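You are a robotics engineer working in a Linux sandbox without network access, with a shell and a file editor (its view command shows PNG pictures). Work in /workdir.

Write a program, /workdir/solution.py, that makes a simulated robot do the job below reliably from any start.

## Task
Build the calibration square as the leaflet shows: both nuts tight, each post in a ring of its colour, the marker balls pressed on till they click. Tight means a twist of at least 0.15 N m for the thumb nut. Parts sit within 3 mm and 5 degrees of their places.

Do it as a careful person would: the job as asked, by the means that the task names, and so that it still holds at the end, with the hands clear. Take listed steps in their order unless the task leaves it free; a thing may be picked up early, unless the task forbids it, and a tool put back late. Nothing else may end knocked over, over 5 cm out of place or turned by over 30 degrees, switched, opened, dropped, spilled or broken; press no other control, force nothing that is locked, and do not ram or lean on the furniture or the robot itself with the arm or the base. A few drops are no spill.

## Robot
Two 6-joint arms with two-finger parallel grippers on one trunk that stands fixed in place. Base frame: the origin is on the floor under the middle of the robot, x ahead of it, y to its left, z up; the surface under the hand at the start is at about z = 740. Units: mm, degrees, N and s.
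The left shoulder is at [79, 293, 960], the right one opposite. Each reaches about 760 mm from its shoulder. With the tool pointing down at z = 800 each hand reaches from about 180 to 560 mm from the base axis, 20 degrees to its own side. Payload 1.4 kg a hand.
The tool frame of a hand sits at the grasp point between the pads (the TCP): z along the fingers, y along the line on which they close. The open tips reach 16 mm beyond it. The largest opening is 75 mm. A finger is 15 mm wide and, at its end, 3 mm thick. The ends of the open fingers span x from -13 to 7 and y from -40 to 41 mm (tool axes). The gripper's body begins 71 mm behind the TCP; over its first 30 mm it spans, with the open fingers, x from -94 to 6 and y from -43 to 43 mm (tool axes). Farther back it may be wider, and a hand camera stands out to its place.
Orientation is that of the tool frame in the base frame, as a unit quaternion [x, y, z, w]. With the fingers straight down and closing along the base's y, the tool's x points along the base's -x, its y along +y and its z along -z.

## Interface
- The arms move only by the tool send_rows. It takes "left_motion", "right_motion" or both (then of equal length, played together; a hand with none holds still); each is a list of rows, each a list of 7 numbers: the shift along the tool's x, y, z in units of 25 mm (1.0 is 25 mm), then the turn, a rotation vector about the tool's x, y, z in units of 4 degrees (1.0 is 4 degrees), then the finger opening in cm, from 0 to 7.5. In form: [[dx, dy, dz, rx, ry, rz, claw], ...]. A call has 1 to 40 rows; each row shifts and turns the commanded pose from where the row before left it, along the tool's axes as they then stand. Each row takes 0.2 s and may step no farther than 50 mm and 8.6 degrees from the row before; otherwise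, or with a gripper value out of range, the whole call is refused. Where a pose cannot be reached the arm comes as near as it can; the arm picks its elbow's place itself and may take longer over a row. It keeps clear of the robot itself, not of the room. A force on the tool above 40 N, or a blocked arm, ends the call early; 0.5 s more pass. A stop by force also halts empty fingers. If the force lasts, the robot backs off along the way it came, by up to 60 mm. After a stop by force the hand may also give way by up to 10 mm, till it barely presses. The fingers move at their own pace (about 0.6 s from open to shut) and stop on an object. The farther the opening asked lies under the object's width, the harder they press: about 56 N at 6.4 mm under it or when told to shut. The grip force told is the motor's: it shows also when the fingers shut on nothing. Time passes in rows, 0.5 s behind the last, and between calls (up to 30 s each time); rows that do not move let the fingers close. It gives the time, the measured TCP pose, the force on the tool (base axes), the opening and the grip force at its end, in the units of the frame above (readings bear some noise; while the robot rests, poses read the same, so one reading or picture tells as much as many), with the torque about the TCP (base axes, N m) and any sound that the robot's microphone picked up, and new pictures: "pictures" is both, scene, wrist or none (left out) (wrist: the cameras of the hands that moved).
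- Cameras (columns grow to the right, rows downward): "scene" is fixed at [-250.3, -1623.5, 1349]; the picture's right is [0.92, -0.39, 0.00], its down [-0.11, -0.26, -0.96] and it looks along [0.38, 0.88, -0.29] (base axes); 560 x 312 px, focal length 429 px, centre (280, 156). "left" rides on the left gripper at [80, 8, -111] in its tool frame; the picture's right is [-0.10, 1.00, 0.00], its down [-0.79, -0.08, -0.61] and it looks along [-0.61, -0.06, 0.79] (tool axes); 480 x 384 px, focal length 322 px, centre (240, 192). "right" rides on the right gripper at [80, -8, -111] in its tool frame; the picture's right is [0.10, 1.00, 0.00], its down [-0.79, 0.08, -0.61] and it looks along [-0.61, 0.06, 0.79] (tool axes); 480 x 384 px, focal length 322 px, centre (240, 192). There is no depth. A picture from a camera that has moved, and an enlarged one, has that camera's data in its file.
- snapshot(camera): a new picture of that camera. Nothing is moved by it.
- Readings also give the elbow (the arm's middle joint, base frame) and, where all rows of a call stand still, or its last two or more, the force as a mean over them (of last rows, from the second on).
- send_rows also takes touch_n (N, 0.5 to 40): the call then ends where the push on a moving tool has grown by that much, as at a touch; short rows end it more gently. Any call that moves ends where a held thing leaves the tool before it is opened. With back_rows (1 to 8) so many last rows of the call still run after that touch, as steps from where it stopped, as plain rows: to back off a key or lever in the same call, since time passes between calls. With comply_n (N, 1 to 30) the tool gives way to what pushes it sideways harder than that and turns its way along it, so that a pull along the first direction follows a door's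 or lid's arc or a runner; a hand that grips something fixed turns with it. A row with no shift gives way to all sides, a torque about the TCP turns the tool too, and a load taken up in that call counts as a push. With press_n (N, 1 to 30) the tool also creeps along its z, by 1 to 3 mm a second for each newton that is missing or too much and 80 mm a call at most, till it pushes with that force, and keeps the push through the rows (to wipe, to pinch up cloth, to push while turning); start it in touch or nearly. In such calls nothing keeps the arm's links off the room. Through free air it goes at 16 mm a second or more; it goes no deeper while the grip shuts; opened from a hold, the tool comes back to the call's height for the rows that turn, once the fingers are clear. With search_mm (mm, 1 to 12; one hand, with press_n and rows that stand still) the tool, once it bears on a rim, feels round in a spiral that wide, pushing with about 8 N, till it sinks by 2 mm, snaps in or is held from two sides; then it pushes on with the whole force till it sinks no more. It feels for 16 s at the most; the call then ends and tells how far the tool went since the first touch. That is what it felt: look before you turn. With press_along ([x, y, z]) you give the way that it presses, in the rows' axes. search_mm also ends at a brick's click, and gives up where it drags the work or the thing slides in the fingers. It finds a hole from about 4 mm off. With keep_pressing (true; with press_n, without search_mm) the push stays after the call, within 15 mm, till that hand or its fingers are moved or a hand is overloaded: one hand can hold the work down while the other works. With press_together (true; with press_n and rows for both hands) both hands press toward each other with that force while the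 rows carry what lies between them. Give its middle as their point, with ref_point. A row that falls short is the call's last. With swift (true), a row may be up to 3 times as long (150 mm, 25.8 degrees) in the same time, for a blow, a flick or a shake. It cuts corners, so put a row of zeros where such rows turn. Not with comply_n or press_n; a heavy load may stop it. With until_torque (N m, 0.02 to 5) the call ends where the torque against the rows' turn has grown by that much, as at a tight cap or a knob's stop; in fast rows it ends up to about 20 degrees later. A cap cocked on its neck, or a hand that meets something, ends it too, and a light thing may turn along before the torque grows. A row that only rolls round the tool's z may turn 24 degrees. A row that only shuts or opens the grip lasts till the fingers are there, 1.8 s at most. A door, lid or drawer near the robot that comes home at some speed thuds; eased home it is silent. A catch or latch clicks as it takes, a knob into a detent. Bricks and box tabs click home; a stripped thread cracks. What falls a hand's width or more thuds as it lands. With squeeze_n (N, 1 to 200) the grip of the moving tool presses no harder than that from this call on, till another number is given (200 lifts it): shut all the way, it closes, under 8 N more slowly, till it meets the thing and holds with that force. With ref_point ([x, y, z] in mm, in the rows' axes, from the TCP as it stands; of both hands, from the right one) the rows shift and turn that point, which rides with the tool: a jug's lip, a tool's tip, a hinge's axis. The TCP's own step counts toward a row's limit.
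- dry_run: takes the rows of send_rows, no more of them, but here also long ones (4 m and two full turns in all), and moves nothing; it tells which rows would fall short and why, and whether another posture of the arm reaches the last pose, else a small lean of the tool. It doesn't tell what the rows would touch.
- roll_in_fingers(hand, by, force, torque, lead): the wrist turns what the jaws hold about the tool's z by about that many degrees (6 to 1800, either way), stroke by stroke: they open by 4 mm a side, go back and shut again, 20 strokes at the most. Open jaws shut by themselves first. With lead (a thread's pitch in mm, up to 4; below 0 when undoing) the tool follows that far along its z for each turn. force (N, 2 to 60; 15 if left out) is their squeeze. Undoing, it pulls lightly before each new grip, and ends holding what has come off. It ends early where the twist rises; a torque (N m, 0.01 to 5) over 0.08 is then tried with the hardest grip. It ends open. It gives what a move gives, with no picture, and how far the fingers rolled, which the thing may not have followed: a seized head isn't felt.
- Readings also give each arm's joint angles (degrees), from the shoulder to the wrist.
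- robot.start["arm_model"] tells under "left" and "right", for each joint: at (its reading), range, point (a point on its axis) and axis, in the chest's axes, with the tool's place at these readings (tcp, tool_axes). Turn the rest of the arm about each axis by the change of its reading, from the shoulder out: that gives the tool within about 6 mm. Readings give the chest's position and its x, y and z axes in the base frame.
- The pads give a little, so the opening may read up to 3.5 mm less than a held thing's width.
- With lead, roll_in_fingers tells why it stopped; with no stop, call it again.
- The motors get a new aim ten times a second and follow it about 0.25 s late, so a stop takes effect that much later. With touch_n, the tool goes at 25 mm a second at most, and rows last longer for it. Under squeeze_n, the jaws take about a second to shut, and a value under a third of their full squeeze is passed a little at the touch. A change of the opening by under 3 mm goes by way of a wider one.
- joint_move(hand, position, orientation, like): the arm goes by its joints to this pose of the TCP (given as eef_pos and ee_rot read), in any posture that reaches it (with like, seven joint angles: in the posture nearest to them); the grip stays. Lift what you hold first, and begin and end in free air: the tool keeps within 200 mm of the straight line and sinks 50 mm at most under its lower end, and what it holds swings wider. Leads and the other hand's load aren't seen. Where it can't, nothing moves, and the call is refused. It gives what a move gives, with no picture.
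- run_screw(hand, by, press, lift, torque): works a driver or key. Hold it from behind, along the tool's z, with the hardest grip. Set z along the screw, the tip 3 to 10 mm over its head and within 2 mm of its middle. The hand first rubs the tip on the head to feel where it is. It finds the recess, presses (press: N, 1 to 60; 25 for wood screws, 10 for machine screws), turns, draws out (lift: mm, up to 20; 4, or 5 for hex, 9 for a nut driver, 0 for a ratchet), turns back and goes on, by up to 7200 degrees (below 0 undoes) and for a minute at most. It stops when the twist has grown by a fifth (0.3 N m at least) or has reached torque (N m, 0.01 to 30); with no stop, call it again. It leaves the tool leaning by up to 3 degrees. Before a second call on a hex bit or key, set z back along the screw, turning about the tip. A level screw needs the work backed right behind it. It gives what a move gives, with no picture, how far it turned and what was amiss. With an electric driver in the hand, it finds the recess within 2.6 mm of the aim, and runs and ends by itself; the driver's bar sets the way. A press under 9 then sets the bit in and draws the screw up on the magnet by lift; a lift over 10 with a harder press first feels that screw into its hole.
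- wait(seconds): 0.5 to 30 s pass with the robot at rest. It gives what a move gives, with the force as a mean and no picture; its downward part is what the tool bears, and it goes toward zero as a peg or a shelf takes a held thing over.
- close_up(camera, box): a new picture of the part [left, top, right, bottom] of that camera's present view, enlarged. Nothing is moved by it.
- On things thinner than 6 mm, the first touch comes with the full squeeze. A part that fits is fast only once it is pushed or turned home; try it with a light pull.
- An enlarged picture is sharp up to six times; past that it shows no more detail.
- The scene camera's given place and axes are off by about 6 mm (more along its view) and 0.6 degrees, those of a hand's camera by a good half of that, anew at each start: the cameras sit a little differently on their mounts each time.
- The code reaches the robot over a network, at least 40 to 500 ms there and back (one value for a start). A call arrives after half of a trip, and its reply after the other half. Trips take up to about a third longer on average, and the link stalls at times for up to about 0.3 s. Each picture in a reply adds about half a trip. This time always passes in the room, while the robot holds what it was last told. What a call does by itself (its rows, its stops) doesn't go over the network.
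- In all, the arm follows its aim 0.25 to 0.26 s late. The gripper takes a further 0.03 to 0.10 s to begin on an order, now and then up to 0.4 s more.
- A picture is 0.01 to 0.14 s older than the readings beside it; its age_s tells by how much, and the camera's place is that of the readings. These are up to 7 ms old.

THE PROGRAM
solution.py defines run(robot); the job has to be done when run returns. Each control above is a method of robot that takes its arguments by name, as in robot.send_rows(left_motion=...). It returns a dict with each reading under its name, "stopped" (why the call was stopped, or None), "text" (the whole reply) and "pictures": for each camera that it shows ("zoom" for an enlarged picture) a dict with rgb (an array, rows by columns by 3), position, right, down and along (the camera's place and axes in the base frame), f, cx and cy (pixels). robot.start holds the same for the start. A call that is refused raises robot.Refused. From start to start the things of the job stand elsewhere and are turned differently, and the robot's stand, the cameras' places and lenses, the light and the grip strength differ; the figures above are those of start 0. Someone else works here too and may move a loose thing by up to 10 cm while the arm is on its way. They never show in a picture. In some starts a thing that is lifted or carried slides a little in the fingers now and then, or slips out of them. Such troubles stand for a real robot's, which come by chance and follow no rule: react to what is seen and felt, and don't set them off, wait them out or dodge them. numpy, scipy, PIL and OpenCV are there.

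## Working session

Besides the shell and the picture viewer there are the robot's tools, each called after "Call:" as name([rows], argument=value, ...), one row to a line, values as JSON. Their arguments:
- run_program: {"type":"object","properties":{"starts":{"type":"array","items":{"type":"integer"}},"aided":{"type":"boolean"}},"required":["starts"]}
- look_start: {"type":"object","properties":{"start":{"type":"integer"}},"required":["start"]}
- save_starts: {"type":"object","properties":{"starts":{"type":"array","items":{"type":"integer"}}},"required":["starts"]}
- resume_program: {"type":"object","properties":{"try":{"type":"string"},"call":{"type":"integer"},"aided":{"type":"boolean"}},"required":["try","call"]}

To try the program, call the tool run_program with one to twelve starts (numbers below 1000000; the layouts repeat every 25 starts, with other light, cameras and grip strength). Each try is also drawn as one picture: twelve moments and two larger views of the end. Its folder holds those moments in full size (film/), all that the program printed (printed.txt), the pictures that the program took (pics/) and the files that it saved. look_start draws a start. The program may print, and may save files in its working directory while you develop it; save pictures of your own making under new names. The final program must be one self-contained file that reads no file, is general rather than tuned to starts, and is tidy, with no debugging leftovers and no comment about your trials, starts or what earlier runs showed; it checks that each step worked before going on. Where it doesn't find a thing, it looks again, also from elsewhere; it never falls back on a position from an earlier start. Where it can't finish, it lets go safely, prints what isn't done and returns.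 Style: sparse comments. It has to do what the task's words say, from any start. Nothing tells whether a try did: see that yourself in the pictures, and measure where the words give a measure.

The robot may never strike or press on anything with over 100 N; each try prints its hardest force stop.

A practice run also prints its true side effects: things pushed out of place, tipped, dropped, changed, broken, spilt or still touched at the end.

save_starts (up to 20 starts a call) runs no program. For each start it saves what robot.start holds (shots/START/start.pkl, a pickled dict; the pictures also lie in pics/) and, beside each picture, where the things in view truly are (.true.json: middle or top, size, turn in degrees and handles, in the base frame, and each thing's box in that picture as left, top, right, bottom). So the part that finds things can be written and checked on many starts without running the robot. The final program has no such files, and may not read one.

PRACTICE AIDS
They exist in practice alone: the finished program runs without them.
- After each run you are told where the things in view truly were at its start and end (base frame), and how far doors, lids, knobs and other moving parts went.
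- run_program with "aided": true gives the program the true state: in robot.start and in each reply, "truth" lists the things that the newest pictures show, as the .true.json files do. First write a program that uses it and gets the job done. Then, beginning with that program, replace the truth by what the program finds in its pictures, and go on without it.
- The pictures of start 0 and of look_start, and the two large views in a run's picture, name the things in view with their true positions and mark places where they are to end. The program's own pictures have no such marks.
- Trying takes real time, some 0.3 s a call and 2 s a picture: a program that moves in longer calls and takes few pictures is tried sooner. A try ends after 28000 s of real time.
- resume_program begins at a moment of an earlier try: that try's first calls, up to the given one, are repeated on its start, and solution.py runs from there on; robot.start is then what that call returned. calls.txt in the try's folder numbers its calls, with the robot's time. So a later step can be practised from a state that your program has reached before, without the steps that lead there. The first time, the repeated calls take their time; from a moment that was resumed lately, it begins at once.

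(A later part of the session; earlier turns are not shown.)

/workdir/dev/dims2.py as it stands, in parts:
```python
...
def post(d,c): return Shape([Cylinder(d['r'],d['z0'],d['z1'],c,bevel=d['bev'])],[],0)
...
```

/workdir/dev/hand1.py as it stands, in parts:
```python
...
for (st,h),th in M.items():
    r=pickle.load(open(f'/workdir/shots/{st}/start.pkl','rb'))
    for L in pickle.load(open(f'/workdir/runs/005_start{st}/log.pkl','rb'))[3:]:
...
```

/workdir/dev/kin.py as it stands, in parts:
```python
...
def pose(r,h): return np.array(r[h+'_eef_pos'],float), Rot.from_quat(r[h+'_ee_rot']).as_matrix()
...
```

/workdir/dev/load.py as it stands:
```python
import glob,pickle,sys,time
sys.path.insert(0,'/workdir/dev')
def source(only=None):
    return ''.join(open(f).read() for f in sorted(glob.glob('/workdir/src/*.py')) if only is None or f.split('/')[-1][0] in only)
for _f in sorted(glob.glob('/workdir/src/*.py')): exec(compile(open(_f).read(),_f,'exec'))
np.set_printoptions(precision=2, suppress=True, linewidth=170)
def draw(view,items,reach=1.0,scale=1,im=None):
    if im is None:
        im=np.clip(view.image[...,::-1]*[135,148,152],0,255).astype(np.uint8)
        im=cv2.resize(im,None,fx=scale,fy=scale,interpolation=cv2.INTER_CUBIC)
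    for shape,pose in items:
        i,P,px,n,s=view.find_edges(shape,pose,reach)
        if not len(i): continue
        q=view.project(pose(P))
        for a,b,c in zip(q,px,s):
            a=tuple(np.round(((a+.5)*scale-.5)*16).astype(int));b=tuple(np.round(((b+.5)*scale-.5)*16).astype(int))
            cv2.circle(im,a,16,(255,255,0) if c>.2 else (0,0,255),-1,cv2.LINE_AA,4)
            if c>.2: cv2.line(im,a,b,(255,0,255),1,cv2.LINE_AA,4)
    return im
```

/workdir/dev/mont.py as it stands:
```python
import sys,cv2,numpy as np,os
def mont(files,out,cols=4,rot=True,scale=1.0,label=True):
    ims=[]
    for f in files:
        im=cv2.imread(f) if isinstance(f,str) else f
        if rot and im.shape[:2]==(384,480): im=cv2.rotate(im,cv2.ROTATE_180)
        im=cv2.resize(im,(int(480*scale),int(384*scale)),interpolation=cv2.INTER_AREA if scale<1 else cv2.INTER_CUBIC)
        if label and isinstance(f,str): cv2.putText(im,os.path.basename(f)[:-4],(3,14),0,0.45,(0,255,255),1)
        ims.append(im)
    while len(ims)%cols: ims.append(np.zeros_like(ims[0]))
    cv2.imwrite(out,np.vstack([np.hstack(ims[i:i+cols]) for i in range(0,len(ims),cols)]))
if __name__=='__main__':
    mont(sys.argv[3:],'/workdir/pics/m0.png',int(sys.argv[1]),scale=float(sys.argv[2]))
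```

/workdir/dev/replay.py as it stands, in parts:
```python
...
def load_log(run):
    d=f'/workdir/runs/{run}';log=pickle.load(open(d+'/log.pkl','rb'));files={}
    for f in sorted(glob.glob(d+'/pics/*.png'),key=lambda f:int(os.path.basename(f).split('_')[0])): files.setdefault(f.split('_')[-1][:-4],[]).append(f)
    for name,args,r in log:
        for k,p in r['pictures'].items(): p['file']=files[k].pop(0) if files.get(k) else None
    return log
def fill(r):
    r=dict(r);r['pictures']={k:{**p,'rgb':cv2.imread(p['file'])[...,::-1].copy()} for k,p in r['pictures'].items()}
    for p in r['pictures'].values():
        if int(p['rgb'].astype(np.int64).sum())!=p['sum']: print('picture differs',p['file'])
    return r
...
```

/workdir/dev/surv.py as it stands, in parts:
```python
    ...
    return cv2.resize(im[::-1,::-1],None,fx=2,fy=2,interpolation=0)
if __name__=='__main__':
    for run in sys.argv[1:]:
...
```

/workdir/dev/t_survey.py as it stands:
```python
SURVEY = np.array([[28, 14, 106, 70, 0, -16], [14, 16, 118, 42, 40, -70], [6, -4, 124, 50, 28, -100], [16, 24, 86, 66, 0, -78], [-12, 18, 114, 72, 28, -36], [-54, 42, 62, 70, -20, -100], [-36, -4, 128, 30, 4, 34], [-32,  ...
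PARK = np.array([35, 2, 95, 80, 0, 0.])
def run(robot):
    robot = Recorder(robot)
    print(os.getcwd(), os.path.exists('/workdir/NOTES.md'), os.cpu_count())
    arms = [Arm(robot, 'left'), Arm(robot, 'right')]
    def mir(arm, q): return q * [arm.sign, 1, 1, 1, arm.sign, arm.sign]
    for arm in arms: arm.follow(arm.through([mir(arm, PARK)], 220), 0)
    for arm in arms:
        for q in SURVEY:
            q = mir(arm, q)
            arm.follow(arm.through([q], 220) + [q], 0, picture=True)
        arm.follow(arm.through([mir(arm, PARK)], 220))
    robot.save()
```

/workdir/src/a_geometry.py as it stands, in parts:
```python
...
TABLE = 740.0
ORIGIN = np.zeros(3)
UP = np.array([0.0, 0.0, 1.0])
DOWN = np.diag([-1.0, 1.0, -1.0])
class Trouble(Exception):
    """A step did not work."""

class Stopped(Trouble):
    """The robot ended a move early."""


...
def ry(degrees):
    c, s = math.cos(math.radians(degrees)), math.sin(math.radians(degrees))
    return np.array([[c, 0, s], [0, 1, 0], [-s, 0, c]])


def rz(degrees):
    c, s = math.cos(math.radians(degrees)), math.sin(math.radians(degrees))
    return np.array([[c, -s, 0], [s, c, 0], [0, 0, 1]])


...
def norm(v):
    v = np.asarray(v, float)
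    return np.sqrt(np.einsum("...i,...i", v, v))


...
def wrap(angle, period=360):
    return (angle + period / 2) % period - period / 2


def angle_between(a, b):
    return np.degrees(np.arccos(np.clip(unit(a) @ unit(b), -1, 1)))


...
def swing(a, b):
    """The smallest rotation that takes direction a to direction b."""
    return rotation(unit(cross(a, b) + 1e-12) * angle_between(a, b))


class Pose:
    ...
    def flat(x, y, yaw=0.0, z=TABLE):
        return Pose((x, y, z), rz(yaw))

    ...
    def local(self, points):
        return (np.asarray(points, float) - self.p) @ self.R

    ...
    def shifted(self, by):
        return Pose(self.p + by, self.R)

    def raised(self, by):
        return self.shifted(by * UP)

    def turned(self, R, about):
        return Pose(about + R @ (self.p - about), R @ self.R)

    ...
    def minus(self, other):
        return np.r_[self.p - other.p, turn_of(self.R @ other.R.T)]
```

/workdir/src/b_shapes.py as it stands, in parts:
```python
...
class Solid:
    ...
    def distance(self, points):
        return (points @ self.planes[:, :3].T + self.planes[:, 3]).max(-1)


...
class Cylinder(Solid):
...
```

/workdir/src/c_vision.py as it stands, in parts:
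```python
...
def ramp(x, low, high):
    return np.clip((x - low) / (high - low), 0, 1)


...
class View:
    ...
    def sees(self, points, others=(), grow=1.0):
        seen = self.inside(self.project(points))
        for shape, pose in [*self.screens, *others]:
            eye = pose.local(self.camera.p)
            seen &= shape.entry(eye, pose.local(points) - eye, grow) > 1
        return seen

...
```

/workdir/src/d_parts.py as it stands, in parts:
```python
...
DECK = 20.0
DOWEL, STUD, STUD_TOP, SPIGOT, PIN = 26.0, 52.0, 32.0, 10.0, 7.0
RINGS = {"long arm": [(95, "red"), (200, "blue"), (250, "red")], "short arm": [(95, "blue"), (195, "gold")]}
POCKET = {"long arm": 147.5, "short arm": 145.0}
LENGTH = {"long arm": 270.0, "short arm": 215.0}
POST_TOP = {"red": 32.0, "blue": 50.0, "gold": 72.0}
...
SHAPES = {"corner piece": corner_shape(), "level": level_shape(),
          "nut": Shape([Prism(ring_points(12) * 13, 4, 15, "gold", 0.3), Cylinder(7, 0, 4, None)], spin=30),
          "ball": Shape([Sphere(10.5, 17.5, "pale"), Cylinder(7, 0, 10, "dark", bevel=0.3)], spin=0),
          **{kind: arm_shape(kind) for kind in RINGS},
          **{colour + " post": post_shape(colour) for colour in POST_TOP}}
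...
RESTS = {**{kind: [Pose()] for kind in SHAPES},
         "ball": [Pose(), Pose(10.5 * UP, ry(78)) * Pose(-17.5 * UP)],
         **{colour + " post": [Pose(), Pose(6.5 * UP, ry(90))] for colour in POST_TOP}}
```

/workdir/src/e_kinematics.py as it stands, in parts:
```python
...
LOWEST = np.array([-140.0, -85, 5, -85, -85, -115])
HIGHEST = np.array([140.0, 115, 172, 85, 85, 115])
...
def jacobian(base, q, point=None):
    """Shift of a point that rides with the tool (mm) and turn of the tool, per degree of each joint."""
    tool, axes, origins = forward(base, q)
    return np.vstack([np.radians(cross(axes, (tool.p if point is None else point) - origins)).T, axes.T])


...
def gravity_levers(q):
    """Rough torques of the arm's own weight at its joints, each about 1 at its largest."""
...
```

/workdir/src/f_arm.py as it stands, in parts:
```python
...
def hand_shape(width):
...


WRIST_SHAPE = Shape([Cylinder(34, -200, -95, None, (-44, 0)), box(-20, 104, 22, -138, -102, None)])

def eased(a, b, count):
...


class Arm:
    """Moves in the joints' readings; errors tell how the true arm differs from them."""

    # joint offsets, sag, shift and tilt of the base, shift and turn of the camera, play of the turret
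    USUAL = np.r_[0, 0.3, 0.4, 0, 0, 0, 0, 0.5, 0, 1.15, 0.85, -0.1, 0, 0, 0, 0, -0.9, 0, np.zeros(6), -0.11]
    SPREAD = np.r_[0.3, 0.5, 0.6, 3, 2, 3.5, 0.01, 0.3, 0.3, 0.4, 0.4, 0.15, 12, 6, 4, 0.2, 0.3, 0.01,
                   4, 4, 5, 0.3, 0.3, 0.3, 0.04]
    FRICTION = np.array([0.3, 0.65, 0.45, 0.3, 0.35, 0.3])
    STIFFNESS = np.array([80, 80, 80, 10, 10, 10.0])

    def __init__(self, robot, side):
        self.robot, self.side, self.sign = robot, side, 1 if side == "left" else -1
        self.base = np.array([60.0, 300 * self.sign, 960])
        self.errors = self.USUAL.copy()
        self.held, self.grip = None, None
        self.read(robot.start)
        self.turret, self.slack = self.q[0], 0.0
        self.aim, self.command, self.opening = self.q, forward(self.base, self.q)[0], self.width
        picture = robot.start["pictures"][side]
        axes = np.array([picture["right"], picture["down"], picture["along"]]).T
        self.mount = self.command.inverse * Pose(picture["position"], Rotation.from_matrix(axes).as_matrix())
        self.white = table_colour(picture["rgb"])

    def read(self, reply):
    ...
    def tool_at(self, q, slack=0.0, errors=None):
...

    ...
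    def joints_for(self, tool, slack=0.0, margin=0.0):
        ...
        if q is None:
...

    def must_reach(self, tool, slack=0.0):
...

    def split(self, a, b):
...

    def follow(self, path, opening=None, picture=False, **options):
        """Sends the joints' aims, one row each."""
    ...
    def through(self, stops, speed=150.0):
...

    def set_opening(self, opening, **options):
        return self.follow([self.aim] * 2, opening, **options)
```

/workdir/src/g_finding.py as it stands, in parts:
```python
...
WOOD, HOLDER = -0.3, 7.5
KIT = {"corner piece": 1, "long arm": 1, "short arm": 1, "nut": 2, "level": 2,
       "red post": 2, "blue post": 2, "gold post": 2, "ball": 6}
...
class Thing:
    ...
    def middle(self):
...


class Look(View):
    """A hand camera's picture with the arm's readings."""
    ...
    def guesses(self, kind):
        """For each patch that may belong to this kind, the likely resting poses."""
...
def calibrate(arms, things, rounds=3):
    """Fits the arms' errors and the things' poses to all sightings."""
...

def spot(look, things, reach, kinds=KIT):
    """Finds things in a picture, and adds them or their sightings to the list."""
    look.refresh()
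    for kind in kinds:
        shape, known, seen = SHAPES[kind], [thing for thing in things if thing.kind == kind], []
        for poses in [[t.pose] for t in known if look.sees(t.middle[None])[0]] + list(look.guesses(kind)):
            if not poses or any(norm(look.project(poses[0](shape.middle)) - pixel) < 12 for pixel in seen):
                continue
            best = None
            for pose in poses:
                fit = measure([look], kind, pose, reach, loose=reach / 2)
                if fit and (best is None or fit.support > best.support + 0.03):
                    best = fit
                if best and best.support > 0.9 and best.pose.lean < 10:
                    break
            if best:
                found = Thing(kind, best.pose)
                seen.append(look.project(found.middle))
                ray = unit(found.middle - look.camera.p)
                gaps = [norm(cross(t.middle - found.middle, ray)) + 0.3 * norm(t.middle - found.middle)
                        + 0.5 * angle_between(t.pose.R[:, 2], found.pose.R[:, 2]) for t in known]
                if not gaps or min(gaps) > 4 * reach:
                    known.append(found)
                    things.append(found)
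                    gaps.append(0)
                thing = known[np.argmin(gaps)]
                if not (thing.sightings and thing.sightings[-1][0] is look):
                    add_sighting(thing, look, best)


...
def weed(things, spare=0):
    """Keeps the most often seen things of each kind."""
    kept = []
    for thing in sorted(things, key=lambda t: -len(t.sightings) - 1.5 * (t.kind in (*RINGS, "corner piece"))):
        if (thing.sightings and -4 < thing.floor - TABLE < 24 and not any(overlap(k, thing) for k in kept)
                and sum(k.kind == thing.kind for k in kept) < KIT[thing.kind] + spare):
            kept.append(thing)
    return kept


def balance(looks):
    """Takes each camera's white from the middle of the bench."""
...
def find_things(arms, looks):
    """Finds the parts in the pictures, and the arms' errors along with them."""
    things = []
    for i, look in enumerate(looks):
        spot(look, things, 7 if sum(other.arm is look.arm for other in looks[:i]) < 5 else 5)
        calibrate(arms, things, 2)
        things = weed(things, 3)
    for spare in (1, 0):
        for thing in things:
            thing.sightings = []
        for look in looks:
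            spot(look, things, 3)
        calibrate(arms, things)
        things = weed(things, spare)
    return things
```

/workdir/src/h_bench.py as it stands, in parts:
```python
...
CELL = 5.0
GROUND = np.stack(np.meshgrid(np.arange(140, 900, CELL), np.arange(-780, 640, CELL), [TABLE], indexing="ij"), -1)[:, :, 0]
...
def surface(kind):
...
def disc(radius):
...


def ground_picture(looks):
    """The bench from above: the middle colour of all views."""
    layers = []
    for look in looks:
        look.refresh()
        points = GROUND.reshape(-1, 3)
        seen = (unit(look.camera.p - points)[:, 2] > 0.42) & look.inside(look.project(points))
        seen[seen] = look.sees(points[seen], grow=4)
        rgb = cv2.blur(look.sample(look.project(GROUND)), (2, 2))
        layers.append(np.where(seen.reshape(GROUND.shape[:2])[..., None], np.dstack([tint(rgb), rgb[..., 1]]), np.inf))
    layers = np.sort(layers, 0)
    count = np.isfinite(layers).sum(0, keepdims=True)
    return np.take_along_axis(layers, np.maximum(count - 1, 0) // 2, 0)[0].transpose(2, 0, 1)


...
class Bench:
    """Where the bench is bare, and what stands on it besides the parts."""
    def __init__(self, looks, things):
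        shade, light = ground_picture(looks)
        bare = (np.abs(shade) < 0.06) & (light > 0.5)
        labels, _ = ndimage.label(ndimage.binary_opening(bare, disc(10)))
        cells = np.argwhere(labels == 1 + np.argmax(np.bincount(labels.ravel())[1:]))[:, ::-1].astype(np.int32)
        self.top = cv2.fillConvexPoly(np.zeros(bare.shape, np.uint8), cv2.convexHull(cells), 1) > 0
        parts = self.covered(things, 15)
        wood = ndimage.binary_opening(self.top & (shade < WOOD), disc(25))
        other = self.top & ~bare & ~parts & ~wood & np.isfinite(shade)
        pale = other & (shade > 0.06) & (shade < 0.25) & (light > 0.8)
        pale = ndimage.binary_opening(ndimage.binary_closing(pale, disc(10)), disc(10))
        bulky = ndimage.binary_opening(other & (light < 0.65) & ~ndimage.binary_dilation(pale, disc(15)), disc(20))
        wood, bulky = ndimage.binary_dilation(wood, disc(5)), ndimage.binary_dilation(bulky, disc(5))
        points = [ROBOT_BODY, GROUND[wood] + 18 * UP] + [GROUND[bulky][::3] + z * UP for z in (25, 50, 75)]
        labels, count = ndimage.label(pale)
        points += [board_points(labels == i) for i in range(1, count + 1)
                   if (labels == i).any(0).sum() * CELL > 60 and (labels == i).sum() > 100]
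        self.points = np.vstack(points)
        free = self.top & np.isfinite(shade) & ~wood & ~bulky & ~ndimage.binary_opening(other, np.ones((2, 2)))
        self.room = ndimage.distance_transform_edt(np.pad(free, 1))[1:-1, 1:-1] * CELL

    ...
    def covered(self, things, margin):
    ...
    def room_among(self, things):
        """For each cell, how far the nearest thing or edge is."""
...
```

View /workdir/pics/m0.png

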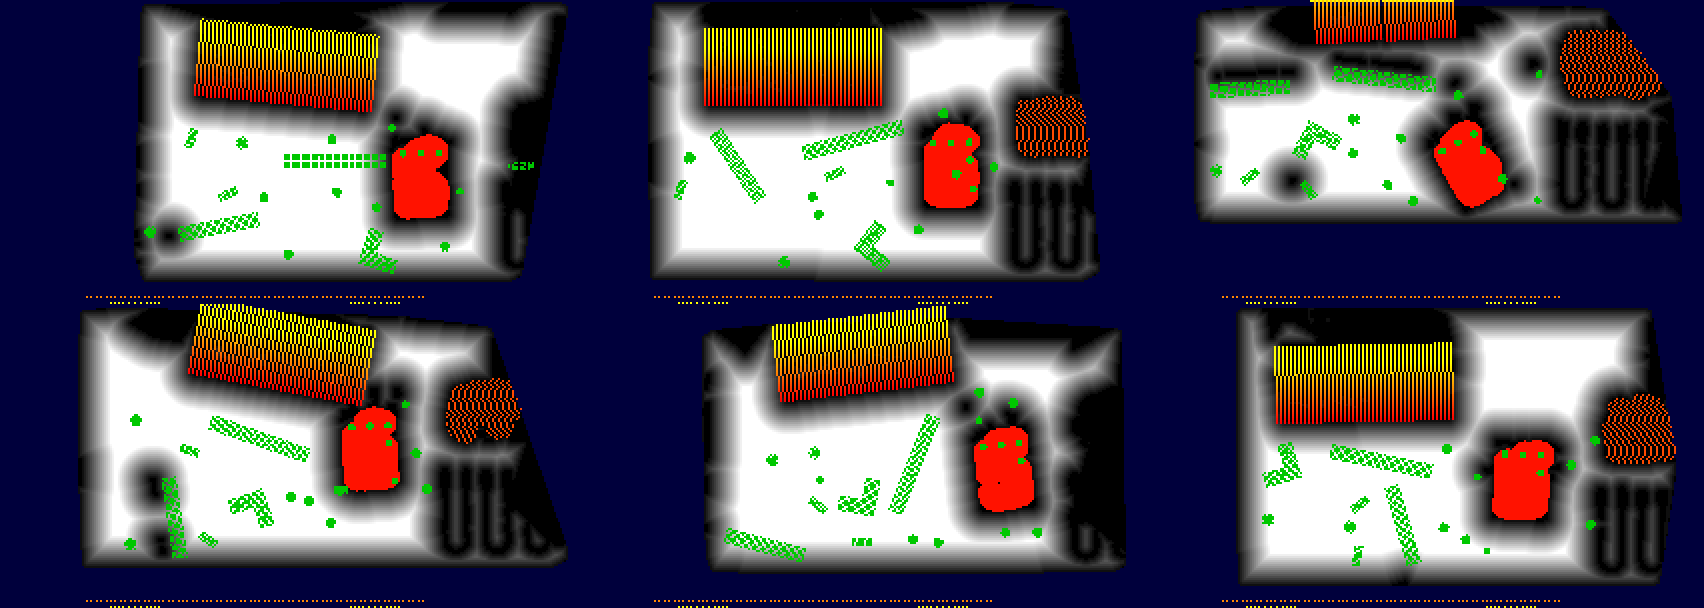

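```bash
cd /workdir && python - <<'EOF'
p='/workdir/src/g_finding.py';s=open(p).read()
s=s.replace('def spot(look, things, reach, kinds=KIT):','def spot(look, things, reach, kinds=KIT, fresh=True):')
s=s.replace('''        for poses in [[t.pose] for t in known if look.sees(t.middle[None])[0]] + list(look.guesses(kind)):
''','''        starts = [[t.pose] for t in known if look.sees(t.middle[None])[0]]
        for poses in starts + (list(look.guesses(kind)) if fresh else []):
''')
s=s.replace('''    for thing in sorted(things, key=lambda t: -len(t.sightings) - 1.5 * (t.kind in (*RINGS, "corner piece"))):
''','''    for thing in sorted(things, key=lambda t: -len(t.sightings) * (1.5 - t.pose.lean / 180 + (t.shape.spin == 360))):
''')
a=s.index('        things = weed(things, 3)')
s=s[:a]+'''        things = weed(things, 3)
    return recount(looks, things, arms)


def recount(looks, things, arms=(), kinds=KIT):
    """Seeks things in all pictures, then keeps those that several pictures agree on."""
    for spare in (8, 0):
        for thing in things:
            thing.sightings = []
        for look in looks:
            spot(look, things, 3, kinds, fresh=spare > 0)
        calibrate(arms, things)
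        things = weed(things, spare)
    return things
'''
open(p,'w').write(s)
p='/workdir/src/h_bench.py';s=open(p).read()
s=s.replace('''        cells = np.argwhere(labels == 1 + np.argmax(np.bincount(labels.ravel())[1:]))[:, ::-1].astype(np.int32)
        self.top = cv2.fillConvexPoly(np.zeros(bare.shape, np.uint8), cv2.convexHull(cells), 1) > 0
        parts = self.covered(things, 15)
        wood = ndimage.binary_opening(self.top & (shade < WOOD), disc(25))
''','''        self.top = hull_of_largest(ndimage.binary_opening(bare, disc(10)))
        parts = self.covered(things, 22)
        wood = hull_of_largest(ndimage.binary_opening(self.top & (shade < WOOD), disc(15)))
''').replace('''        labels, _ = ndimage.label(ndimage.binary_opening(bare, disc(10)))
''','').replace('''def ground_picture''','''def hull_of_largest(mask):
    labels, count = ndimage.label(mask)
    if not count:
        return mask
    cells = np.argwhere(labels == 1 + np.argmax(np.bincount(labels.ravel())[1:]))[:, ::-1].astype(np.int32)
    return cv2.fillConvexPoly(np.zeros(mask.shape, np.uint8), cv2.convexHull(cells), 1) > 0


def ground_picture''')
s=s.replace('''        wood, bulky = ndimage.binary_dilation(wood, disc(5)), ndimage.binary_dilation(bulky, disc(5))
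''','')
open(p,'w').write(s)
EOF
cd dev; export OMP_NUM_THREADS=1; (python surv.py 017_start0 015_start1 015_start4 > /tmp/a.txt 2>&1 & python surv.py 015_start6 015_start13 015_start17 > /tmp/b.txt 2>&1; wait; cat /tmp/a.txt /tmp/b.txt | tr -d '\n' | sed 's/    / /g; s/\]\([0-9]\)/]\n\1/g; s/, [-0-9]*, [-0-9]*, 74[0-9])/,)/g; s/[(),]//g')
```

```text
017_start0 20 0.3 4641 off [ 3.33  2.46 -0.01] rms [0.35 0.54 0.43] corner piece 1 [6] long arm 1 [7] short arm 1 [5] nut 2 [9 5] level 2 [10 5] red post 2 [6 5] blue post 2 [6 6] gold post 2 [6 5] ball 6 [10 7 6 6 5 5 557 -511 739]
015_start1 18 0.2 3679 off [ 5.08 -0.59  0.23] rms [0.36 0.58 0.77] corner piece 1 [5] long arm 1 [6] short arm 1 [9] nut 2 [7 5] level 2 [8 3] red post 2 [6 5] blue post 2 [6 4] gold post 2 [5 4] ball 6 [12 8 6 6 5 5]
015_start4 20 0.3 4485 off [0.37 0.9  0.48] rms [0.96 3.44 3.46] corner piece 1 [12] long arm 1 [6] short arm 1 [4] nut 2 [5 4] level 2 [6 6] red post 2 [6 6] blue post 2 [6 4] gold post 2 [6 3] ball 6 [11 8 8 7 6 5]
015_start6 16 0.2 3655 off [-12.62  -0.94   0.43] rms [0.57 0.49 0.73] corner piece 1 [8] long arm 1 [4] short arm 1 [6] nut 2 [9 6] level 2 [9 5] red post 2 [9 6] blue post 2 [7 5] gold post 2 [4 4] ball 6 [6 5 4 4 4 3]
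015_start13 19 0.3 4579 off [ 6.88 -3.88  0.06] rms [0.91 0.52 0.74] corner piece 1 [4] long arm 1 [7] short arm 1 [4] nut 2 [6 4] level 2 [9 4] red post 2 [7 7] blue post 2 [6 6] gold post 2 [5 4] ball 6 [12 12 7 6 6 6]
015_start17 16 0.4 4580 off [ 3.01 -0.15  0.06] rms [0.6  0.48 0.81] corner piece 1 [7] long arm 1 [4] short arm 1 [4] nut 2 [7 4] level 2 [5 4] red post 2 [6 5] blue post 2 [10 5] gold post 2 [5 3] ball 6 [12 12 10 6 6 5]
```

```bash
cd /workdir/dev; export OMP_NUM_THREADS=1; cat > sag.py <<'EOF'
from replay import *
exec(open('t_survey.py').read().split('def run')[0])
for st in (0,1,4,6,13,17):
    log=load_log(f'015_start{st}')
    class R: start=fill(log[0][2])
    for side in('left','right'):
        arm=Arm(R,side);Q=[]
        for n,a,r in log[1:]:
            if side in r['pictures']: arm.read(r);Q.append(arm.q)
        Q=np.array(Q);A=SURVEY*[arm.sign,1,1,1,arm.sign,arm.sign];D=np.sign(np.diff(np.vstack([PARK*[arm.sign,1,1,1,1,1],A]),axis=0));G=np.array([gravity_levers(q) for q in Q])
        out=[]
        for j in range(6):
            X=np.c_[D[:,j],G[:,j]];c=np.linalg.lstsq(X,(A-Q)[:,j],rcond=None)[0];out.append('%5.2f %5.2f (%.2f)'%(*c,np.std((A-Q)[:,j]-X@c)))
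        print('%2d'%st,side[0],' | '.join(out))
EOF
python sag.py
```

```text
 0 l  0.22  0.00 (0.15) |  0.55 -0.16 (0.27) |  0.37 -0.18 (0.36) |  0.19  0.22 (0.27) |  0.41 -0.12 (0.12) |  0.29 -0.67 (0.17)
 0 r  0.19  0.00 (0.09) |  0.57 -0.02 (0.18) |  0.30  0.02 (0.21) |  0.30 -0.20 (0.24) |  0.43 -0.16 (0.13) |  0.27 -0.47 (0.14)
 1 l  0.28  0.00 (0.11) |  0.61  0.01 (0.22) |  0.40 -0.32 (0.23) |  0.23 -0.07 (0.20) |  0.40 -0.25 (0.14) |  0.30 -0.23 (0.16)
 1 r  0.22  0.00 (0.14) |  0.53 -0.01 (0.27) |  0.33 -0.04 (0.26) |  0.29 -0.13 (0.23) |  0.44 -0.16 (0.12) |  0.35 -0.48 (0.16)
 4 l  0.19  0.00 (0.07) |  0.53  0.01 (0.19) |  0.36 -0.21 (0.25) |  0.19  0.26 (0.19) |  0.41 -0.10 (0.14) |  0.26 -0.26 (0.12)
 4 r  0.23  0.00 (0.09) |  0.69  0.03 (0.23) |  0.51 -0.25 (0.31) |  0.28 -0.40 (0.24) |  0.40 -0.06 (0.13) |  0.26  0.01 (0.16)
 6 l  0.18  0.00 (0.08) |  0.66 -0.05 (0.21) |  0.46 -0.04 (0.21) |  0.38  0.01 (0.19) |  0.43  0.01 (0.10) |  0.33  0.23 (0.16)
 6 r  0.18  0.00 (0.09) |  0.55 -0.08 (0.16) |  0.30 -0.04 (0.18) |  0.23  0.13 (0.19) |  0.39 -0.06 (0.15) |  0.23 -0.18 (0.09)
13 l  0.17  0.00 (0.12) |  0.62 -0.12 (0.26) |  0.42  0.14 (0.32) |  0.24 -0.60 (0.23) |  0.35 -0.06 (0.12) |  0.42 -0.09 (0.18)
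13 r  0.19  0.00 (0.09) |  0.68 -0.11 (0.20) |  0.36 -0.05 (0.29) |  0.23 -0.09 (0.21) |  0.45 -0.16 (0.09) |  0.38  0.28 (0.15)
17 l  0.16  0.00 (0.10) |  0.59 -0.10 (0.16) |  0.29 -0.05 (0.20) |  0.29  0.27 (0.14) |  0.38 -0.02 (0.07) |  0.34  0.02 (0.13)
17 r  0.23  0.00 (0.07) |  0.63  0.03 (0.15) |  0.48 -0.27 (0.22) |  0.29 -0.12 (0.17) |  0.37 -0.17 (0.13) |  0.25  0.20 (0.09)
```

```bash
cd /workdir && python - <<'EOF'
p='/workdir/src/f_arm.py';s=open(p).read()
s=s.replace("FRICTION = np.array([0.3, 0.65, 0.45, 0.3, 0.35, 0.3])","FRICTION = np.array([0.2, 0.6, 0.38, 0.27, 0.4, 0.3])")
s=s.replace('''        self.held, self.grip = None, None
''','''        self.held, self.grip, self.load = None, None, 0.0
        self.bias, self.trials = np.zeros(6), 0
''')
s=s.replace("Cylinder(34, -200, -95, None, (-44, 0))","Cylinder(34, -250, -95, None, (-44, 0))")
s=s.replace('''    def set_opening(self, opening, **options):
        return self.follow([self.aim] * 2, opening, **options)
''','''    def set_opening(self, opening, **options):
        return self.follow([self.aim] * 2, opening, **options)

    def yielding(self, q, downward):
        """How far the joints give way to a downward force on the tool."""
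        return -np.degrees(np.degrees(jacobian(self.base, q)[2]) * downward / 1000 / self.STIFFNESS)

    def line(self, start, by, pace=8.0):
        """The joints along a straight shift, in rows of about pace mm."""
        return np.array([self.must_reach(start.shifted(shift), 1)
                         for shift in [ORIGIN] + eased(ORIGIN, by, int(norm(by) / pace) + 3)])

    def glide(self, stops, opening=None, speed=150.0, picture=False):
        self.bias, self.trials = np.zeros(6), 0
        path = self.through([q - self.yielding(q, self.load) for q in stops], speed)
        return self.follow(path + path[-1:] * picture, opening, picture)

    def approach(self, tool, rise, opening=None, picture=False):
        """Comes down on a pose with each joint moving one known way, and learns from what is left over."""
        line = self.line(tool.raised(rise), -rise * UP)
        travel = line[-1] - line[0]
        way = np.where(np.abs(travel) > 0.3, np.sign(travel), 1)
        aims = line + way * self.FRICTION + self.bias - self.yielding(line[-1], self.load)
        start = aims[0] - way * (2 * self.FRICTION + np.maximum(0.8 - np.abs(travel), 0))
        reply = self.follow(self.through([start]) + [start, aims[0], *aims, aims[-1]], opening, picture)
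        self.trials += 1
        self.bias = self.bias + np.clip(line[-1] - self.q, -2, 2) / min(self.trials, 2.5)
        return reply

    def sink(self, depth, force=0.0, picture=False):
        """Goes on down from an approach, ending with a push."""
        line = self.line(self.tool, -depth * UP, 3.0)
        aims = list(self.aim + line[1:] - line[0])
        aims += eased(aims[-1], aims[-1] + self.yielding(line[-1], force), int(force / 3) + 1)
        return self.follow(aims + aims[-1:], picture=picture)

    def relax(self):
        return self.follow(self.through([self.q]) + [self.q])

    def lift(self, height, picture=False):
        line = self.line(self.tool, height * UP, 10.0)
        travel = line[-1] - line[0]
        aims = line + np.sign(travel) * (np.abs(travel) > 0.3) * self.FRICTION - self.yielding(line[-1], self.load)
        return self.follow(self.through([aims[0]]) + [*aims[1:], aims[-1]], picture=picture)
''')
open(p,'w').write(s)
p='/workdir/src/d_parts.py';s=open(p).read()
s=s.replace('''POCKET = {"long arm": 147.5, "short arm": 145.0}''','''POCKET, POCKET_DEPTH = {"long arm": 147.5, "short arm": 145.0}, 10.0''')
open(p,'w').write(s)
EOF
cat > src/i_planning.py <<'EOF'


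# ---------------------------------------------------------------- choosing grasps and ways

# Point between the pads, turn of the closing line, width there, the point's place along the fingers, and a cost.
GRASPS = {
    "corner piece": [(point, turn + flip, 32, 10, 0.0) for point, turn in (((27, 0, 9), 0), ((0, 27, 9), 90))
                     for flip in (0, 180)],
    **{kind: [((x, 0, 11), flip, 32, 8, abs(x - middle) / 20) for x in (middle - 25, middle, middle + 25)
              for flip in (0, 180)] for kind, middle in (("long arm", 155), ("short arm", 128))},
    "nut": [((0, 0, 11), 0, 25.5, 10, 0.0)],
    "level": [((0, 0, 16), 0, 16, 11, 0.0)],
    "ball": [((0, 0, 17.5), 0, 21, 9, 0.0)],
    **{colour + " post": [((0, 0, z), 0, 13, 6, z / 100) for z in sorted({25, min(top - 7, 43)})]
       for colour, top in POST_TOP.items()}}
WEIGHT = {"corner piece": 1.5, "long arm": 2.0, "short arm": 1.5}
TIP_ENDS = np.array([(-4.5, 0, 16), (6, 0, 16)])
LEEWAY, RISE = 12, 42.0


def variants(kind, pose):
    """The poses that look the same."""
    if SHAPES[kind].spin == 0 and pose.lean > 20:
        return [pose, pose * Pose(R=rz(180))]
    return [pose * Pose(R=rz(a)) for a in range(0, 360, SHAPES[kind].spin or 15)]


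def clearance(cloud, tool, opening, floor=TABLE):
    """How much room the hand has, beyond what its bulkier parts need anyway."""
    near = tool.local(cloud)
    near = near[(np.abs(near - [0, 0, -110]) < [130, 85, 160]).all(1)]
    solids = hand_shape(round(opening)).solids + WRIST_SHAPE.solids
    return min(min(solid.distance(near).min(initial=40), tool(solid.corners)[:, 2].min() - floor + 6) - need
               for solid, need in zip(solids, (0, 1, 0, 1, 7, 9, 9)))


def load_clearance(cloud, shape, pose):
    near = pose.local(cloud)
    near = near[((near > shape.corners.min(0) - 30) & (near < shape.corners.max(0) + 30)).all(1)]
    return min([solid.distance(near).min(initial=30) for solid in shape.solids]
               + [pose(shape.corners)[:, 2].min() - TABLE])


def strain(q):
    edge = np.minimum(q - LOWEST, HIGHEST - q)
    return 0.4 * ramp(-edge, -15, -3).sum() + ramp(-q[2], -45, -12) + 0.002 * abs(q[4]) + 0.001 * abs(q[5])


def stance(arm, poses, hold, opening, cloud, floor):
    """The cost and the best of a part's equal poses for one hold."""
    options, best = [], (np.inf, None)
    for pose in poses:
        tool = pose * hold
        q = arm.joints_for(tool, margin=3)
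        above = None if q is None else arm.joints_for(tool.raised(RISE), margin=2)
        if above is not None:
            options.append(((strain(q) + strain(above)) / 2, pose))
    for cost, pose in sorted(options, key=lambda option: option[0]):
        if cost >= best[0]:
            break
        gap = clearance(cloud, pose * hold, opening, floor)
        if gap > 1.5 and cost + 0.3 * max(5 - gap, 0) < best[0]:
            best = cost + 0.3 * max(5 - gap, 0), pose
    return best


def holds(kind, start, goal, floors):
    """Poses of the tool on the part that point downward at both ends, with width and cost."""
    for point, turn, width, bite, cost in GRASPS[kind]:
        for tilt in range(-180, 180, 6) if angle_between(start.R[2], goal.R[2]) > 20 else range(-180, 180, 12):
            hold = Pose(point, rz(turn) @ ry(tilt) @ DOWN) * Pose((-0.75, 0, -bite))
            tools = [start * hold, goal * hold]
            leans = [180 - tool.lean for tool in tools]
            if max(leans) > 55 or max(abs(tool.R[2, 1]) for tool in tools) > 0.15:
                continue
            back = max(0, *[(floor + 1.5 - tool(TIP_ENDS)[:, 2].min()) / -tool.R[2, 2]
                            for tool, floor in zip(tools, floors)])
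            if bite + back < 15:
                yield hold * Pose((0, 0, -back)), width, cost + (sum(leans) / 70) ** 1.5


class Move:
    def __init__(self, cost, arm, thing, start, goal, hold, width):
        self.cost, self.arm, self.thing, self.start, self.goal = cost, arm, thing, start, goal
        self.hold, self.width = hold, width


def reach_cost(arm, points, upright=False):
    """A rough cost of working at points."""
    r = norm(np.asarray(points)[..., :2] - arm.base[:2])
    return ramp(r, 440, 520) * 0.5 + ramp(r, 500, 530) * (9 if upright else 0.3) + ramp(r, 520, 640) + 9 * (r > 660)


def carry_cost(arms, a, b, upright=False):
    costs = [(reach_cost(arm, a, upright), reach_cost(arm, b, upright)) for arm in arms]
    direct = np.minimum(*[here + there for here, there in costs])
    return np.minimum(direct, 1.6 + np.minimum(*[reach_cost(arm, a) for arm in arms])
                      + np.minimum(costs[0][1], costs[1][1]))


def route(arm, goal, cloud, opening):
    """Stops from the arm's aim to the joints goal that keep the hand and its load clear."""
    def lifted(q, height, tuck):
        up = arm.joints_for(arm.tool_at(q).raised(height)) if height else q
        if up is not None:
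            return [up] * (height > 0) + [up + tuck * ([up[0], 5, 100, 75, 0, up[5]] - up)] * (tuck > 0)
        return [q + max(tuck, height / 250) * ([q[0], 5, 100, 75, 0, q[5]] - q)]

    def gap_at(q):
        tool = arm.tool_at(q)
        load = load_clearance(cloud, arm.held.shape, tool * arm.grip) if arm.held else np.inf
        return min(clearance(cloud, tool, opening), load)

    start, best = arm.aim + arm.yielding(arm.aim, arm.load), (-np.inf, None)
    heights = np.array([arm.tool_at(q).p[2] for q in (start, goal)])
    ends = gap_at(start), gap_at(goal)
    for lift, tuck in ((None, 0), (0, 0), (20, 0), (45, 0), (20, 0.3), (75, 0), (60, 0.3), (60, 0.6), (90, 1)):
        rises = (0, 0) if lift is None else np.clip(min(heights.max(), heights.min() + 60) + lift - heights, 0, 100)
        stops = [start, *lifted(start, rises[0], tuck), *lifted(goal, rises[1], tuck)[::-1], goal]
        worst = np.inf
        for a, b in zip(stops, stops[1:]):
            for q in np.linspace(a, b, int(np.abs((b - a) * [1, 1, 1, 0.6, 0.5, 0.5]).max() / 2) + 2)[1:]:
                apart = [np.abs(q - end)[[0, 4, 5]].max() for end in (start, goal)]
                need = min(12, *[max(gap, 0) - 0.5 + far for gap, far in zip(ends, apart)])
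                worst = min(worst, gap_at(q) - need)
                if worst < min(best[0], 0):
                    break
        if worst >= 0:
            return stops[1:]
        best = max(best, (worst, stops[1:]), key=lambda option: option[0])
    if best[0] < -7:
        raise Trouble("no free way")
    return best[1]
EOF
cat > src/j_job.py <<'EOF'


# ---------------------------------------------------------------- the job

SURVEY = {
    "left": [(0, 2, 118, 66, -10, 40), (14, 28, 86, 60, 24, 68), (-4, 26, 88, 50, -32, 86),
             (-40, 40, 64, 60, -2, 60), (-40, 50, 52, 80, -18, 14), (-6, 18, 102, 38, 8, -24),
             (-28, 48, 68, 78, 38, -32), (-52, 38, 68, 78, -4, -94), (-20, 30, 88, 42, 20, -94),
             (6, 12, 122, 32, 38, -82), (10, 22, 88, 60, 24, -94), (30, 40, 78, 80, 24, -58)],
    "right": [(-22, 40, 64, 82, -16, 66), (-14, 16, 118, 42, -40, 70), (-4, 16, 102, 38, -8, 78),
              (40, 46, 56, 72, 12, 92), (16, 36, 86, 74, -28, 36), (34, 40, 64, 58, 10, -6),
              (36, -2, 112, 54, 10, -26), (16, 26, 92, 44, -4, -74), (-8, 26, 90, 44, 28, -98),
              (-18, 0, 132, 22, 30, -106), (-24, 10, 106, 54, 14, -92), (-26, 26, 88, 72, -16, -100)]}
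FLAT = ("corner piece", *RINGS)

# How deep a part goes in after its first touch, the push that seats it, and the point of it that goes in first.
SEATS = {"corner piece": (0, 1, (0, 0, 0)), **{kind: (STUD_TOP - 10, 2, (STUD, 0, 10)) for kind in RINGS},
         "nut": (STUD_TOP - DECK, 2, (0, 0, 0)), "level": (POCKET_DEPTH, 3, (0, 0, 0)), "ball": (PIN, 3, (0, 0, 0)),
         **{colour + " post": (SPIGOT, 3, (0, 0, 0)) for colour in POST_TOP}}


class Place:
    """Where a part belongs, on the place of the part that carries it."""

    def __init__(self, kind, carrier, at=(0, 0, 0), yaw=0):
        self.kind, self.carrier, self.offset, self.thing = kind, carrier, Pose(at, rz(yaw)), None

    @property
    def target(self):
        return self.carrier.pose * self.offset if self.carrier else self.offset

    @property
    def pose(self):
        return self.thing.pose if self.thing else self.target


def leaflet():
    corner = Place("corner piece", None)
    arms = [Place("long arm", corner), Place("short arm", corner, yaw=90)]
    posts = [Place(colour + " post", arm, (x, 0, DECK - SPIGOT)) for arm in arms for x, colour in RINGS[arm.kind]]
    posts.append(Place("gold post", corner, (0, 0, DECK - SPIGOT)))
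    return [[corner], arms, [Place("nut", corner, at) for at in ((STUD, 0, DECK), (0, STUD, DECK))],
            [Place("level", arm, (POCKET[arm.kind], 0, DECK - POCKET_DEPTH)) for arm in arms], posts,
            [Place("ball", post, (0, 0, POST_TOP[post.kind.split()[0]])) for post in posts]]


def settle(thing):
    """Sets a resting thing's pose flat on what it rests on."""
    floor = min((TABLE, TABLE + HOLDER, thing.floor + 3), key=lambda z: abs(z - thing.floor))
    floor = thing.floor if floor == thing.floor + 3 else floor
    thing.pose = thing.pose.turned(swing(thing.pose.R @ thing.rest.R[2], UP), thing.middle).raised(floor - thing.floor)


class Job:
    def __init__(self, robot):
        self.robot, self.arms = robot, [Arm(robot, "left"), Arm(robot, "right")]
        self.steps = leaflet()
        self.places = [place for step in self.steps for place in step]
        self.things, self.bench = [], None

    @property
    def loose(self):
        return [thing for thing in self.things if all(place.thing is not thing for place in self.places)]

    def besides(self, *things):
        return [thing for thing in self.things if thing not in things]

    def screens(self, thing, *ignored):
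        return [(other.shape, other.pose) for other in self.besides(thing, *ignored)
                if norm(other.middle - thing.middle) < 200]

    # ------------------------------------------------------------ looking about

    def parking(self, arm):
        return np.array([35.0 * arm.sign, 2, 95, 80, 0, 0])

    def park(self, arm):
        if np.abs(arm.aim - self.parking(arm)).max() > 1:
            self.travel(arm, self.parking(arm))

    def travel(self, arm, q, opening=None, picture=False):
        for other in self.arms:
            if other is not arm:
                self.park(other)
        widest = max(arm.opening, opening or 0) if not arm.held else arm.width
        stops = route(arm, q, self.bench.cloud(self.besides(arm.held)), widest) if self.bench else [q]
        return arm.glide(stops, opening, picture=picture)

    def survey(self):
        looks = []
        for arm in self.arms:
            arm.glide([self.parking(arm)], 0, 170)
        for arm in self.arms:
            for q in SURVEY[arm.side]:
                looks.append(Look(arm, arm.glide([np.array(q, float)], 0, 170, True)["pictures"][arm.side]))
            arm.glide([self.parking(arm)], 0, 170)
        balance(looks)
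        self.things = find_things(self.arms, looks)
        for thing in self.things:
            note(thing.kind, len(thing.sightings), thing.pose.p, thing.pose.yaw, thing.pose.lean)
            thing.sightings = []
            settle(thing)
        self.bench = Bench(looks, self.things)

    # ------------------------------------------------------------ planning

    def direct(self, thing, start, goal, floor=TABLE, upright=False):
        """The best single grasp that takes a thing from start to goal, or None."""
        others, best = self.besides(thing), None
        here = self.bench.cloud(others + [Thing(thing.kind, start)])
        if Thing(thing.kind, start).floor > TABLE + 4:
            here = here[(here[:, 2] != TABLE + 18) | (norm(here[:, :2] - start.p[:2]) > 35)]
        there = self.bench.cloud(others + [Thing(thing.kind, goal)])
        there = there[there[:, 2] > floor + 1]
        ends = [(pose, cloud[norm(cloud - pose(thing.shape.middle)) < 320], z) for pose, cloud, z in
                ((goal, there, floor), (start, here, Thing(thing.kind, start).floor))]
        options = sorted(holds(thing.kind, start, goal, (ends[1][2], floor)), key=lambda option: option[2])
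        for (hold, width, cost), arm in itertools.product(options, self.arms):
            if upright and (goal * hold).lean < 175 or reach_cost(arm, np.array(
                    [(start * hold).p, (goal * hold).p])).max() > 5:
                continue
            poses = []
            for pose, cloud, z in ends:
                if cost < (best.cost if best else np.inf):
                    more, pose = stance(arm, variants(thing.kind, pose), hold, width + LEEWAY, cloud, z)
                    cost += more
                    poses.append(pose)
            if cost < (best.cost if best else np.inf):
                best = Move(cost, arm, thing, poses[1], poses[0], hold, width)
        return best

    def into(self, thing, start, place):
        floor = TABLE if place.kind in FLAT else TABLE + DECK
        return self.direct(thing, start, place.target, floor, place.kind == "nut")

    def aside(self, thing, places):
        """A move to a free spot from which the thing can go on to one of the places."""
        ghosts = [Thing(place.kind, place.pose) for place in self.places if place.kind in FLAT]
        room = self.bench.room_among(self.besides(thing) + ghosts)
        kind, shape, options = thing.kind, thing.shape, []
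        spots = GROUND[::4, ::4].reshape(-1, 3)
        spots = spots[room[::4, ::4].ravel() > 22]
        targets = np.array([place.target(shape.middle) for place in places])
        for rest in RESTS[kind]:
            if rest.lean > 10 and thing.pose.lean < 10:
                continue
            for yaw in range(0, 360, 30) if shape.spin > 30 or rest.lean > 10 else [0]:
                pose = Pose(R=rz(yaw)) * Pose(-rest(shape.middle) * [1, 1, 0]) * rest
                free = room[self.bench.cells(spots[:, None] + pose(surface(kind)[::5]))].min(1)
                cost = carry_cost(self.arms, thing.middle, spots) + ramp(-free, -50, -15) + ramp(-spots[:, 0], -290, -200)
                cost += np.min([carry_cost(self.arms, spots, target, kind == "nut") for target in targets], 0)
                cost += norm(spots - thing.middle) / 2000 + 3 * ((rest.lean > 10) != (kind in ("blue post", "gold post")))
                options += [(c, pose.shifted(p)) for c, p in zip(cost[free > 14], spots[free > 14])]
        tried, fallback = [], None
        for _, pose in sorted(options, key=lambda option: option[0]):
            if any(norm(pose(shape.middle) - p(shape.middle)) < 50 and norm(pose.minus(p)[3:]) < 20 for p in tried):
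                continue
            tried.append(pose)
            move = self.direct(thing, thing.pose, pose)
            if move and any(self.into(thing, pose, place) for place in places):
                return move
            fallback = fallback or move
            if len(tried) > 60:
                break
        if fallback is None:
            raise Trouble(f"cannot get hold of the {kind}")
        return fallback

    def blockers(self, place, thing):
        ghost = Thing(place.kind, place.target)
        return [other for other in self.loose if other is not thing
                and load_clearance(other.pose(surface(other.kind)), ghost.shape, ghost.pose.raised(0)) < 14 + 0
                ] if False else [other for other in self.loose if other is not thing and min(
                    solid.distance(ghost.pose.local(other.pose(surface(other.kind)))).min()
                    for solid in ghost.shape.solids) < 14]

    def choose_site(self):
        """Where on the bench to build: within reach, with little to clear away."""
        corner = next(thing for thing in self.things if thing.kind == "corner piece")
        root = self.places[0]
        root.offset = Pose()
        outline = np.vstack([place.pose(surface(place.kind)[::9]) for place in self.places[:3]])
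        features = {place: place.pose(SHAPES[place.kind].middle) for place in self.places}
        sites = [corner.pose] + [Pose.flat(x, y, yaw) for x in range(230, 560, 20) for y in range(-300, 301, 20)
                                 for yaw in range(0, 360, 15)]
        R, p = np.array([site.R for site in sites]), np.array([site.p for site in sites])

        def spread(points):
            return np.einsum("sij,nj->sni", R, np.atleast_2d(points)) + p[:, None]
        cells = self.bench.cells(spread(outline))
        room = self.bench.room[cells].min(1)
        cost = 1.5 * (np.arange(len(sites)) > 0) + 50 * (room < 8) + ramp(-room, -40, -10)
        for thing in self.things:
            if thing is not corner:
                gap = (ndimage.distance_transform_edt(~self.bench.covered([thing], 0)) * CELL)[cells]
                if thing.kind in RINGS:
                    gap = gap[:, :len(surface("corner piece")[::9])] if False else gap
                cost += (0.6 if thing.kind in RINGS else 1.3) * (gap.min(1) < 22) + 0.2 * (gap.min(1) < 40)
        for place, point in features.items():
            points = spread(point)[:, 0]
            sources = [thing.middle for thing in self.things if thing.kind == place.kind]
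            if sources:
                cost += np.mean([carry_cost(self.arms, source, points, place.kind == "nut") for source in sources], 0)
            cost += (1.0 if place.kind == "nut" else 0.15) * ramp(-points[:, 0], -290, -220)
        best, tried = (np.inf, None), []
        for i in np.argsort(cost):
            if cost[i] > best[0] or len(tried) > 14:
                break
            if any(norm(sites[i].p - site.p) < 45 and abs(wrap(sites[i].yaw - site.yaw)) < 20 for site in tried):
                continue
            tried.append(sites[i])
            root.offset, total, kept = sites[i], cost[i], self.things
            for place in self.places[i == 0:3]:
                for thing in [thing for thing in kept if thing.kind == place.kind]:
                    self.things = [thing]
                    move = self.into(thing, thing.pose, place)
                    total += min(move.cost, 2.5) if move else 2.5
            self.things = kept
            best = min(best, (total, i))
        root.offset = sites[best[1]]
        note("site", root.offset.p, root.offset.yaw, best)
        if best[1] == 0:
            root.thing = corner

    def next_move(self, step):
        """The next move toward a step, and the place it fills (None if it only puts a thing aside)."""
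        places = [place for place in step if not place.thing]
        things = [thing for thing in self.loose if any(place.kind == thing.kind for place in places)]
        if not things:
            raise Lost(places[0].kind)
        things.sort(key=lambda thing: min(norm(thing.middle - arm.base) for arm in self.arms), reverse=True)
        for thing in things:
            moves = [(self.into(thing, thing.pose, place), place) for place in places
                     if place.kind == thing.kind and not self.blockers(place, thing)]
            moves = [(move, place) for move, place in moves if move]
            if moves:
                return min(moves, key=lambda option: option[0].cost)
        blocking = [other for thing in things for place in places if place.kind == thing.kind
                    for other in self.blockers(place, thing)]
        thing = min(blocking, key=lambda other: other.kind in FLAT) if blocking else things[-1]
        return self.aside(thing, [p for p in self.places if p.kind == thing.kind and not p.thing]), None
EOF
python - <<'EOF'
p='/workdir/src/j_job.py';s=open(p).read()
a=s.index('    def blockers(');b=s.index('    def choose_site')
s=s[:a]+'''    def blockers(self, place, thing):
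        def gap(other):
            points = place.target.local(other.pose(surface(other.kind)))
            return min(solid.distance(points).min() for solid in SHAPES[place.kind].solids)
        return [other for other in self.loose if other is not thing and gap(other) < 14]

'''+s[b:]
s=s.replace('''                if thing.kind in RINGS:
                    gap = gap[:, :len(surface("corner piece")[::9])] if False else gap
                cost += (0.6 if thing.kind in RINGS else 1.3) * (gap.min(1) < 22) + 0.2 * (gap.min(1) < 40)
''','''                if thing.kind in RINGS:
                    cost += 1.5 * (gap[:, owners == "corner piece"].min(1) < 22)
                    crossed.append(gap[:, owners != thing.kind].min(1) < 22)
                else:
                    cost += 1.3 * (gap.min(1) < 22) + 0.2 * (gap.min(1) < 40)
        cost += 1.5 * np.all(crossed, 0)
''')
s=s.replace('''        features = {place''','''        owners = np.array([place.kind for place in self.places[:3] for _ in surface(place.kind)[::9]])
        features = {place''')
s=s.replace('''        room = self.bench.room[cells].min(1)
''','''        room, crossed = self.bench.room[cells].min(1), []
''')
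open(p,'w').write(s)
p='/workdir/src/a_geometry.py';s=open(p).read()
s=s.replace('''class Stopped(Trouble):''','''class Lost(Trouble):
    """A thing is not where it was."""


class Stopped(Trouble):''')
open(p,'w').write(s)
EOF
cat > dev/plan1.py <<'EOF'
from replay import *
def note(*a): print('   ',*[np.round(x,1) if isinstance(x,(float,np.ndarray)) else x for x in a])
def job_for(st):
    class R: start=pickle.load(open(f'/workdir/shots/{st}/start.pkl','rb'))
    job=Job(R);E,T,B=pickle.load(open(f'/workdir/dev/cache_{st}.pkl','rb'))
    for a,e in zip(job.arms,E): a.errors=e;a.aim=job.parking(a)
    job.things=[Thing(k,Pose(p,r)) for k,p,r in T]
    for t in job.things: settle(t)
    job.bench=Bench.__new__(Bench);job.bench.__dict__=B
    return job
def lift_of(arm,stops): return round(max(arm.tool_at(q).p[2] for q in stops))
if __name__=='__main__':
  for st in map(int,sys.argv[1:]):
    job=job_for(st);t0=time.time();job.choose_site();print(st,'site %.1fs'%(time.time()-t0));n=0;out=[]
    try:
      for step in job.steps:
        while any(not p.thing for p in step):
            n+=1
            if n>32: raise Trouble('loop')
            m,place=job.next_move(step);arm=m.arm;a=m.start*m.hold;b=m.goal*m.hold
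            q=arm.must_reach(a.raised(RISE));s1=route(arm,q,job.bench.cloud(job.things),m.width+12);arm.aim=q;arm.held,arm.grip=m.thing,m.hold.inverse
            q=arm.must_reach(b.raised(RISE));s2=route(arm,q,job.bench.cloud(job.besides(m.thing)),m.width);arm.aim=q;arm.held=None
            m.thing.pose=m.goal
            if place: place.thing=m.thing
            out.append('%s%s:%s t%d c%.1f'%('' if place else '*',m.thing.kind.replace(' ','')[:5],arm.side[0],180-a.lean+.5,m.cost))
    except Trouble as e: out.append(repr(e))
    print(' | '.join(out),'%.0fs'%(time.time()-t0))
EOF
cd dev; export OMP_NUM_THREADS=1; (timeout 500 python plan1.py 0 1 4 > /tmp/a.txt 2>&1 & timeout 500 python plan1.py 6 13 17 > /tmp/b.txt 2>&1; wait; cat /tmp/a.txt /tmp/b.txt)
```

```text
Traceback (most recent call last):
  File "/workdir/dev/plan1.py", line 14, in <module>
    job=job_for(st);t0=time.time();job.choose_site();print(st,'site %.1fs'%(time.time()-t0));n=0;out=[]
                                   ~~~~~~~~~~~~~~~^^
  File "/workdir/src/j_job.py", line 215, in choose_site
    for place in self.places[i == 0:3]:
                 ~~~~~~~~~~~^^^^^^^^^^
TypeError: slice indices must be integers or None or have an __index__ method
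Traceback (most recent call last):
  File "/workdir/dev/plan1.py", line 14, in <module>
    job=job_for(st);t0=time.time();job.choose_site();print(st,'site %.1fs'%(time.time()-t0));n=0;out=[]
                                   ~~~~~~~~~~~~~~~^^
  File "/workdir/src/j_job.py", line 215, in choose_site
    for place in self.places[i == 0:3]:
                 ~~~~~~~~~~~^^^^^^^^^^
TypeError: slice indices must be integers or None or have an __index__ method
```

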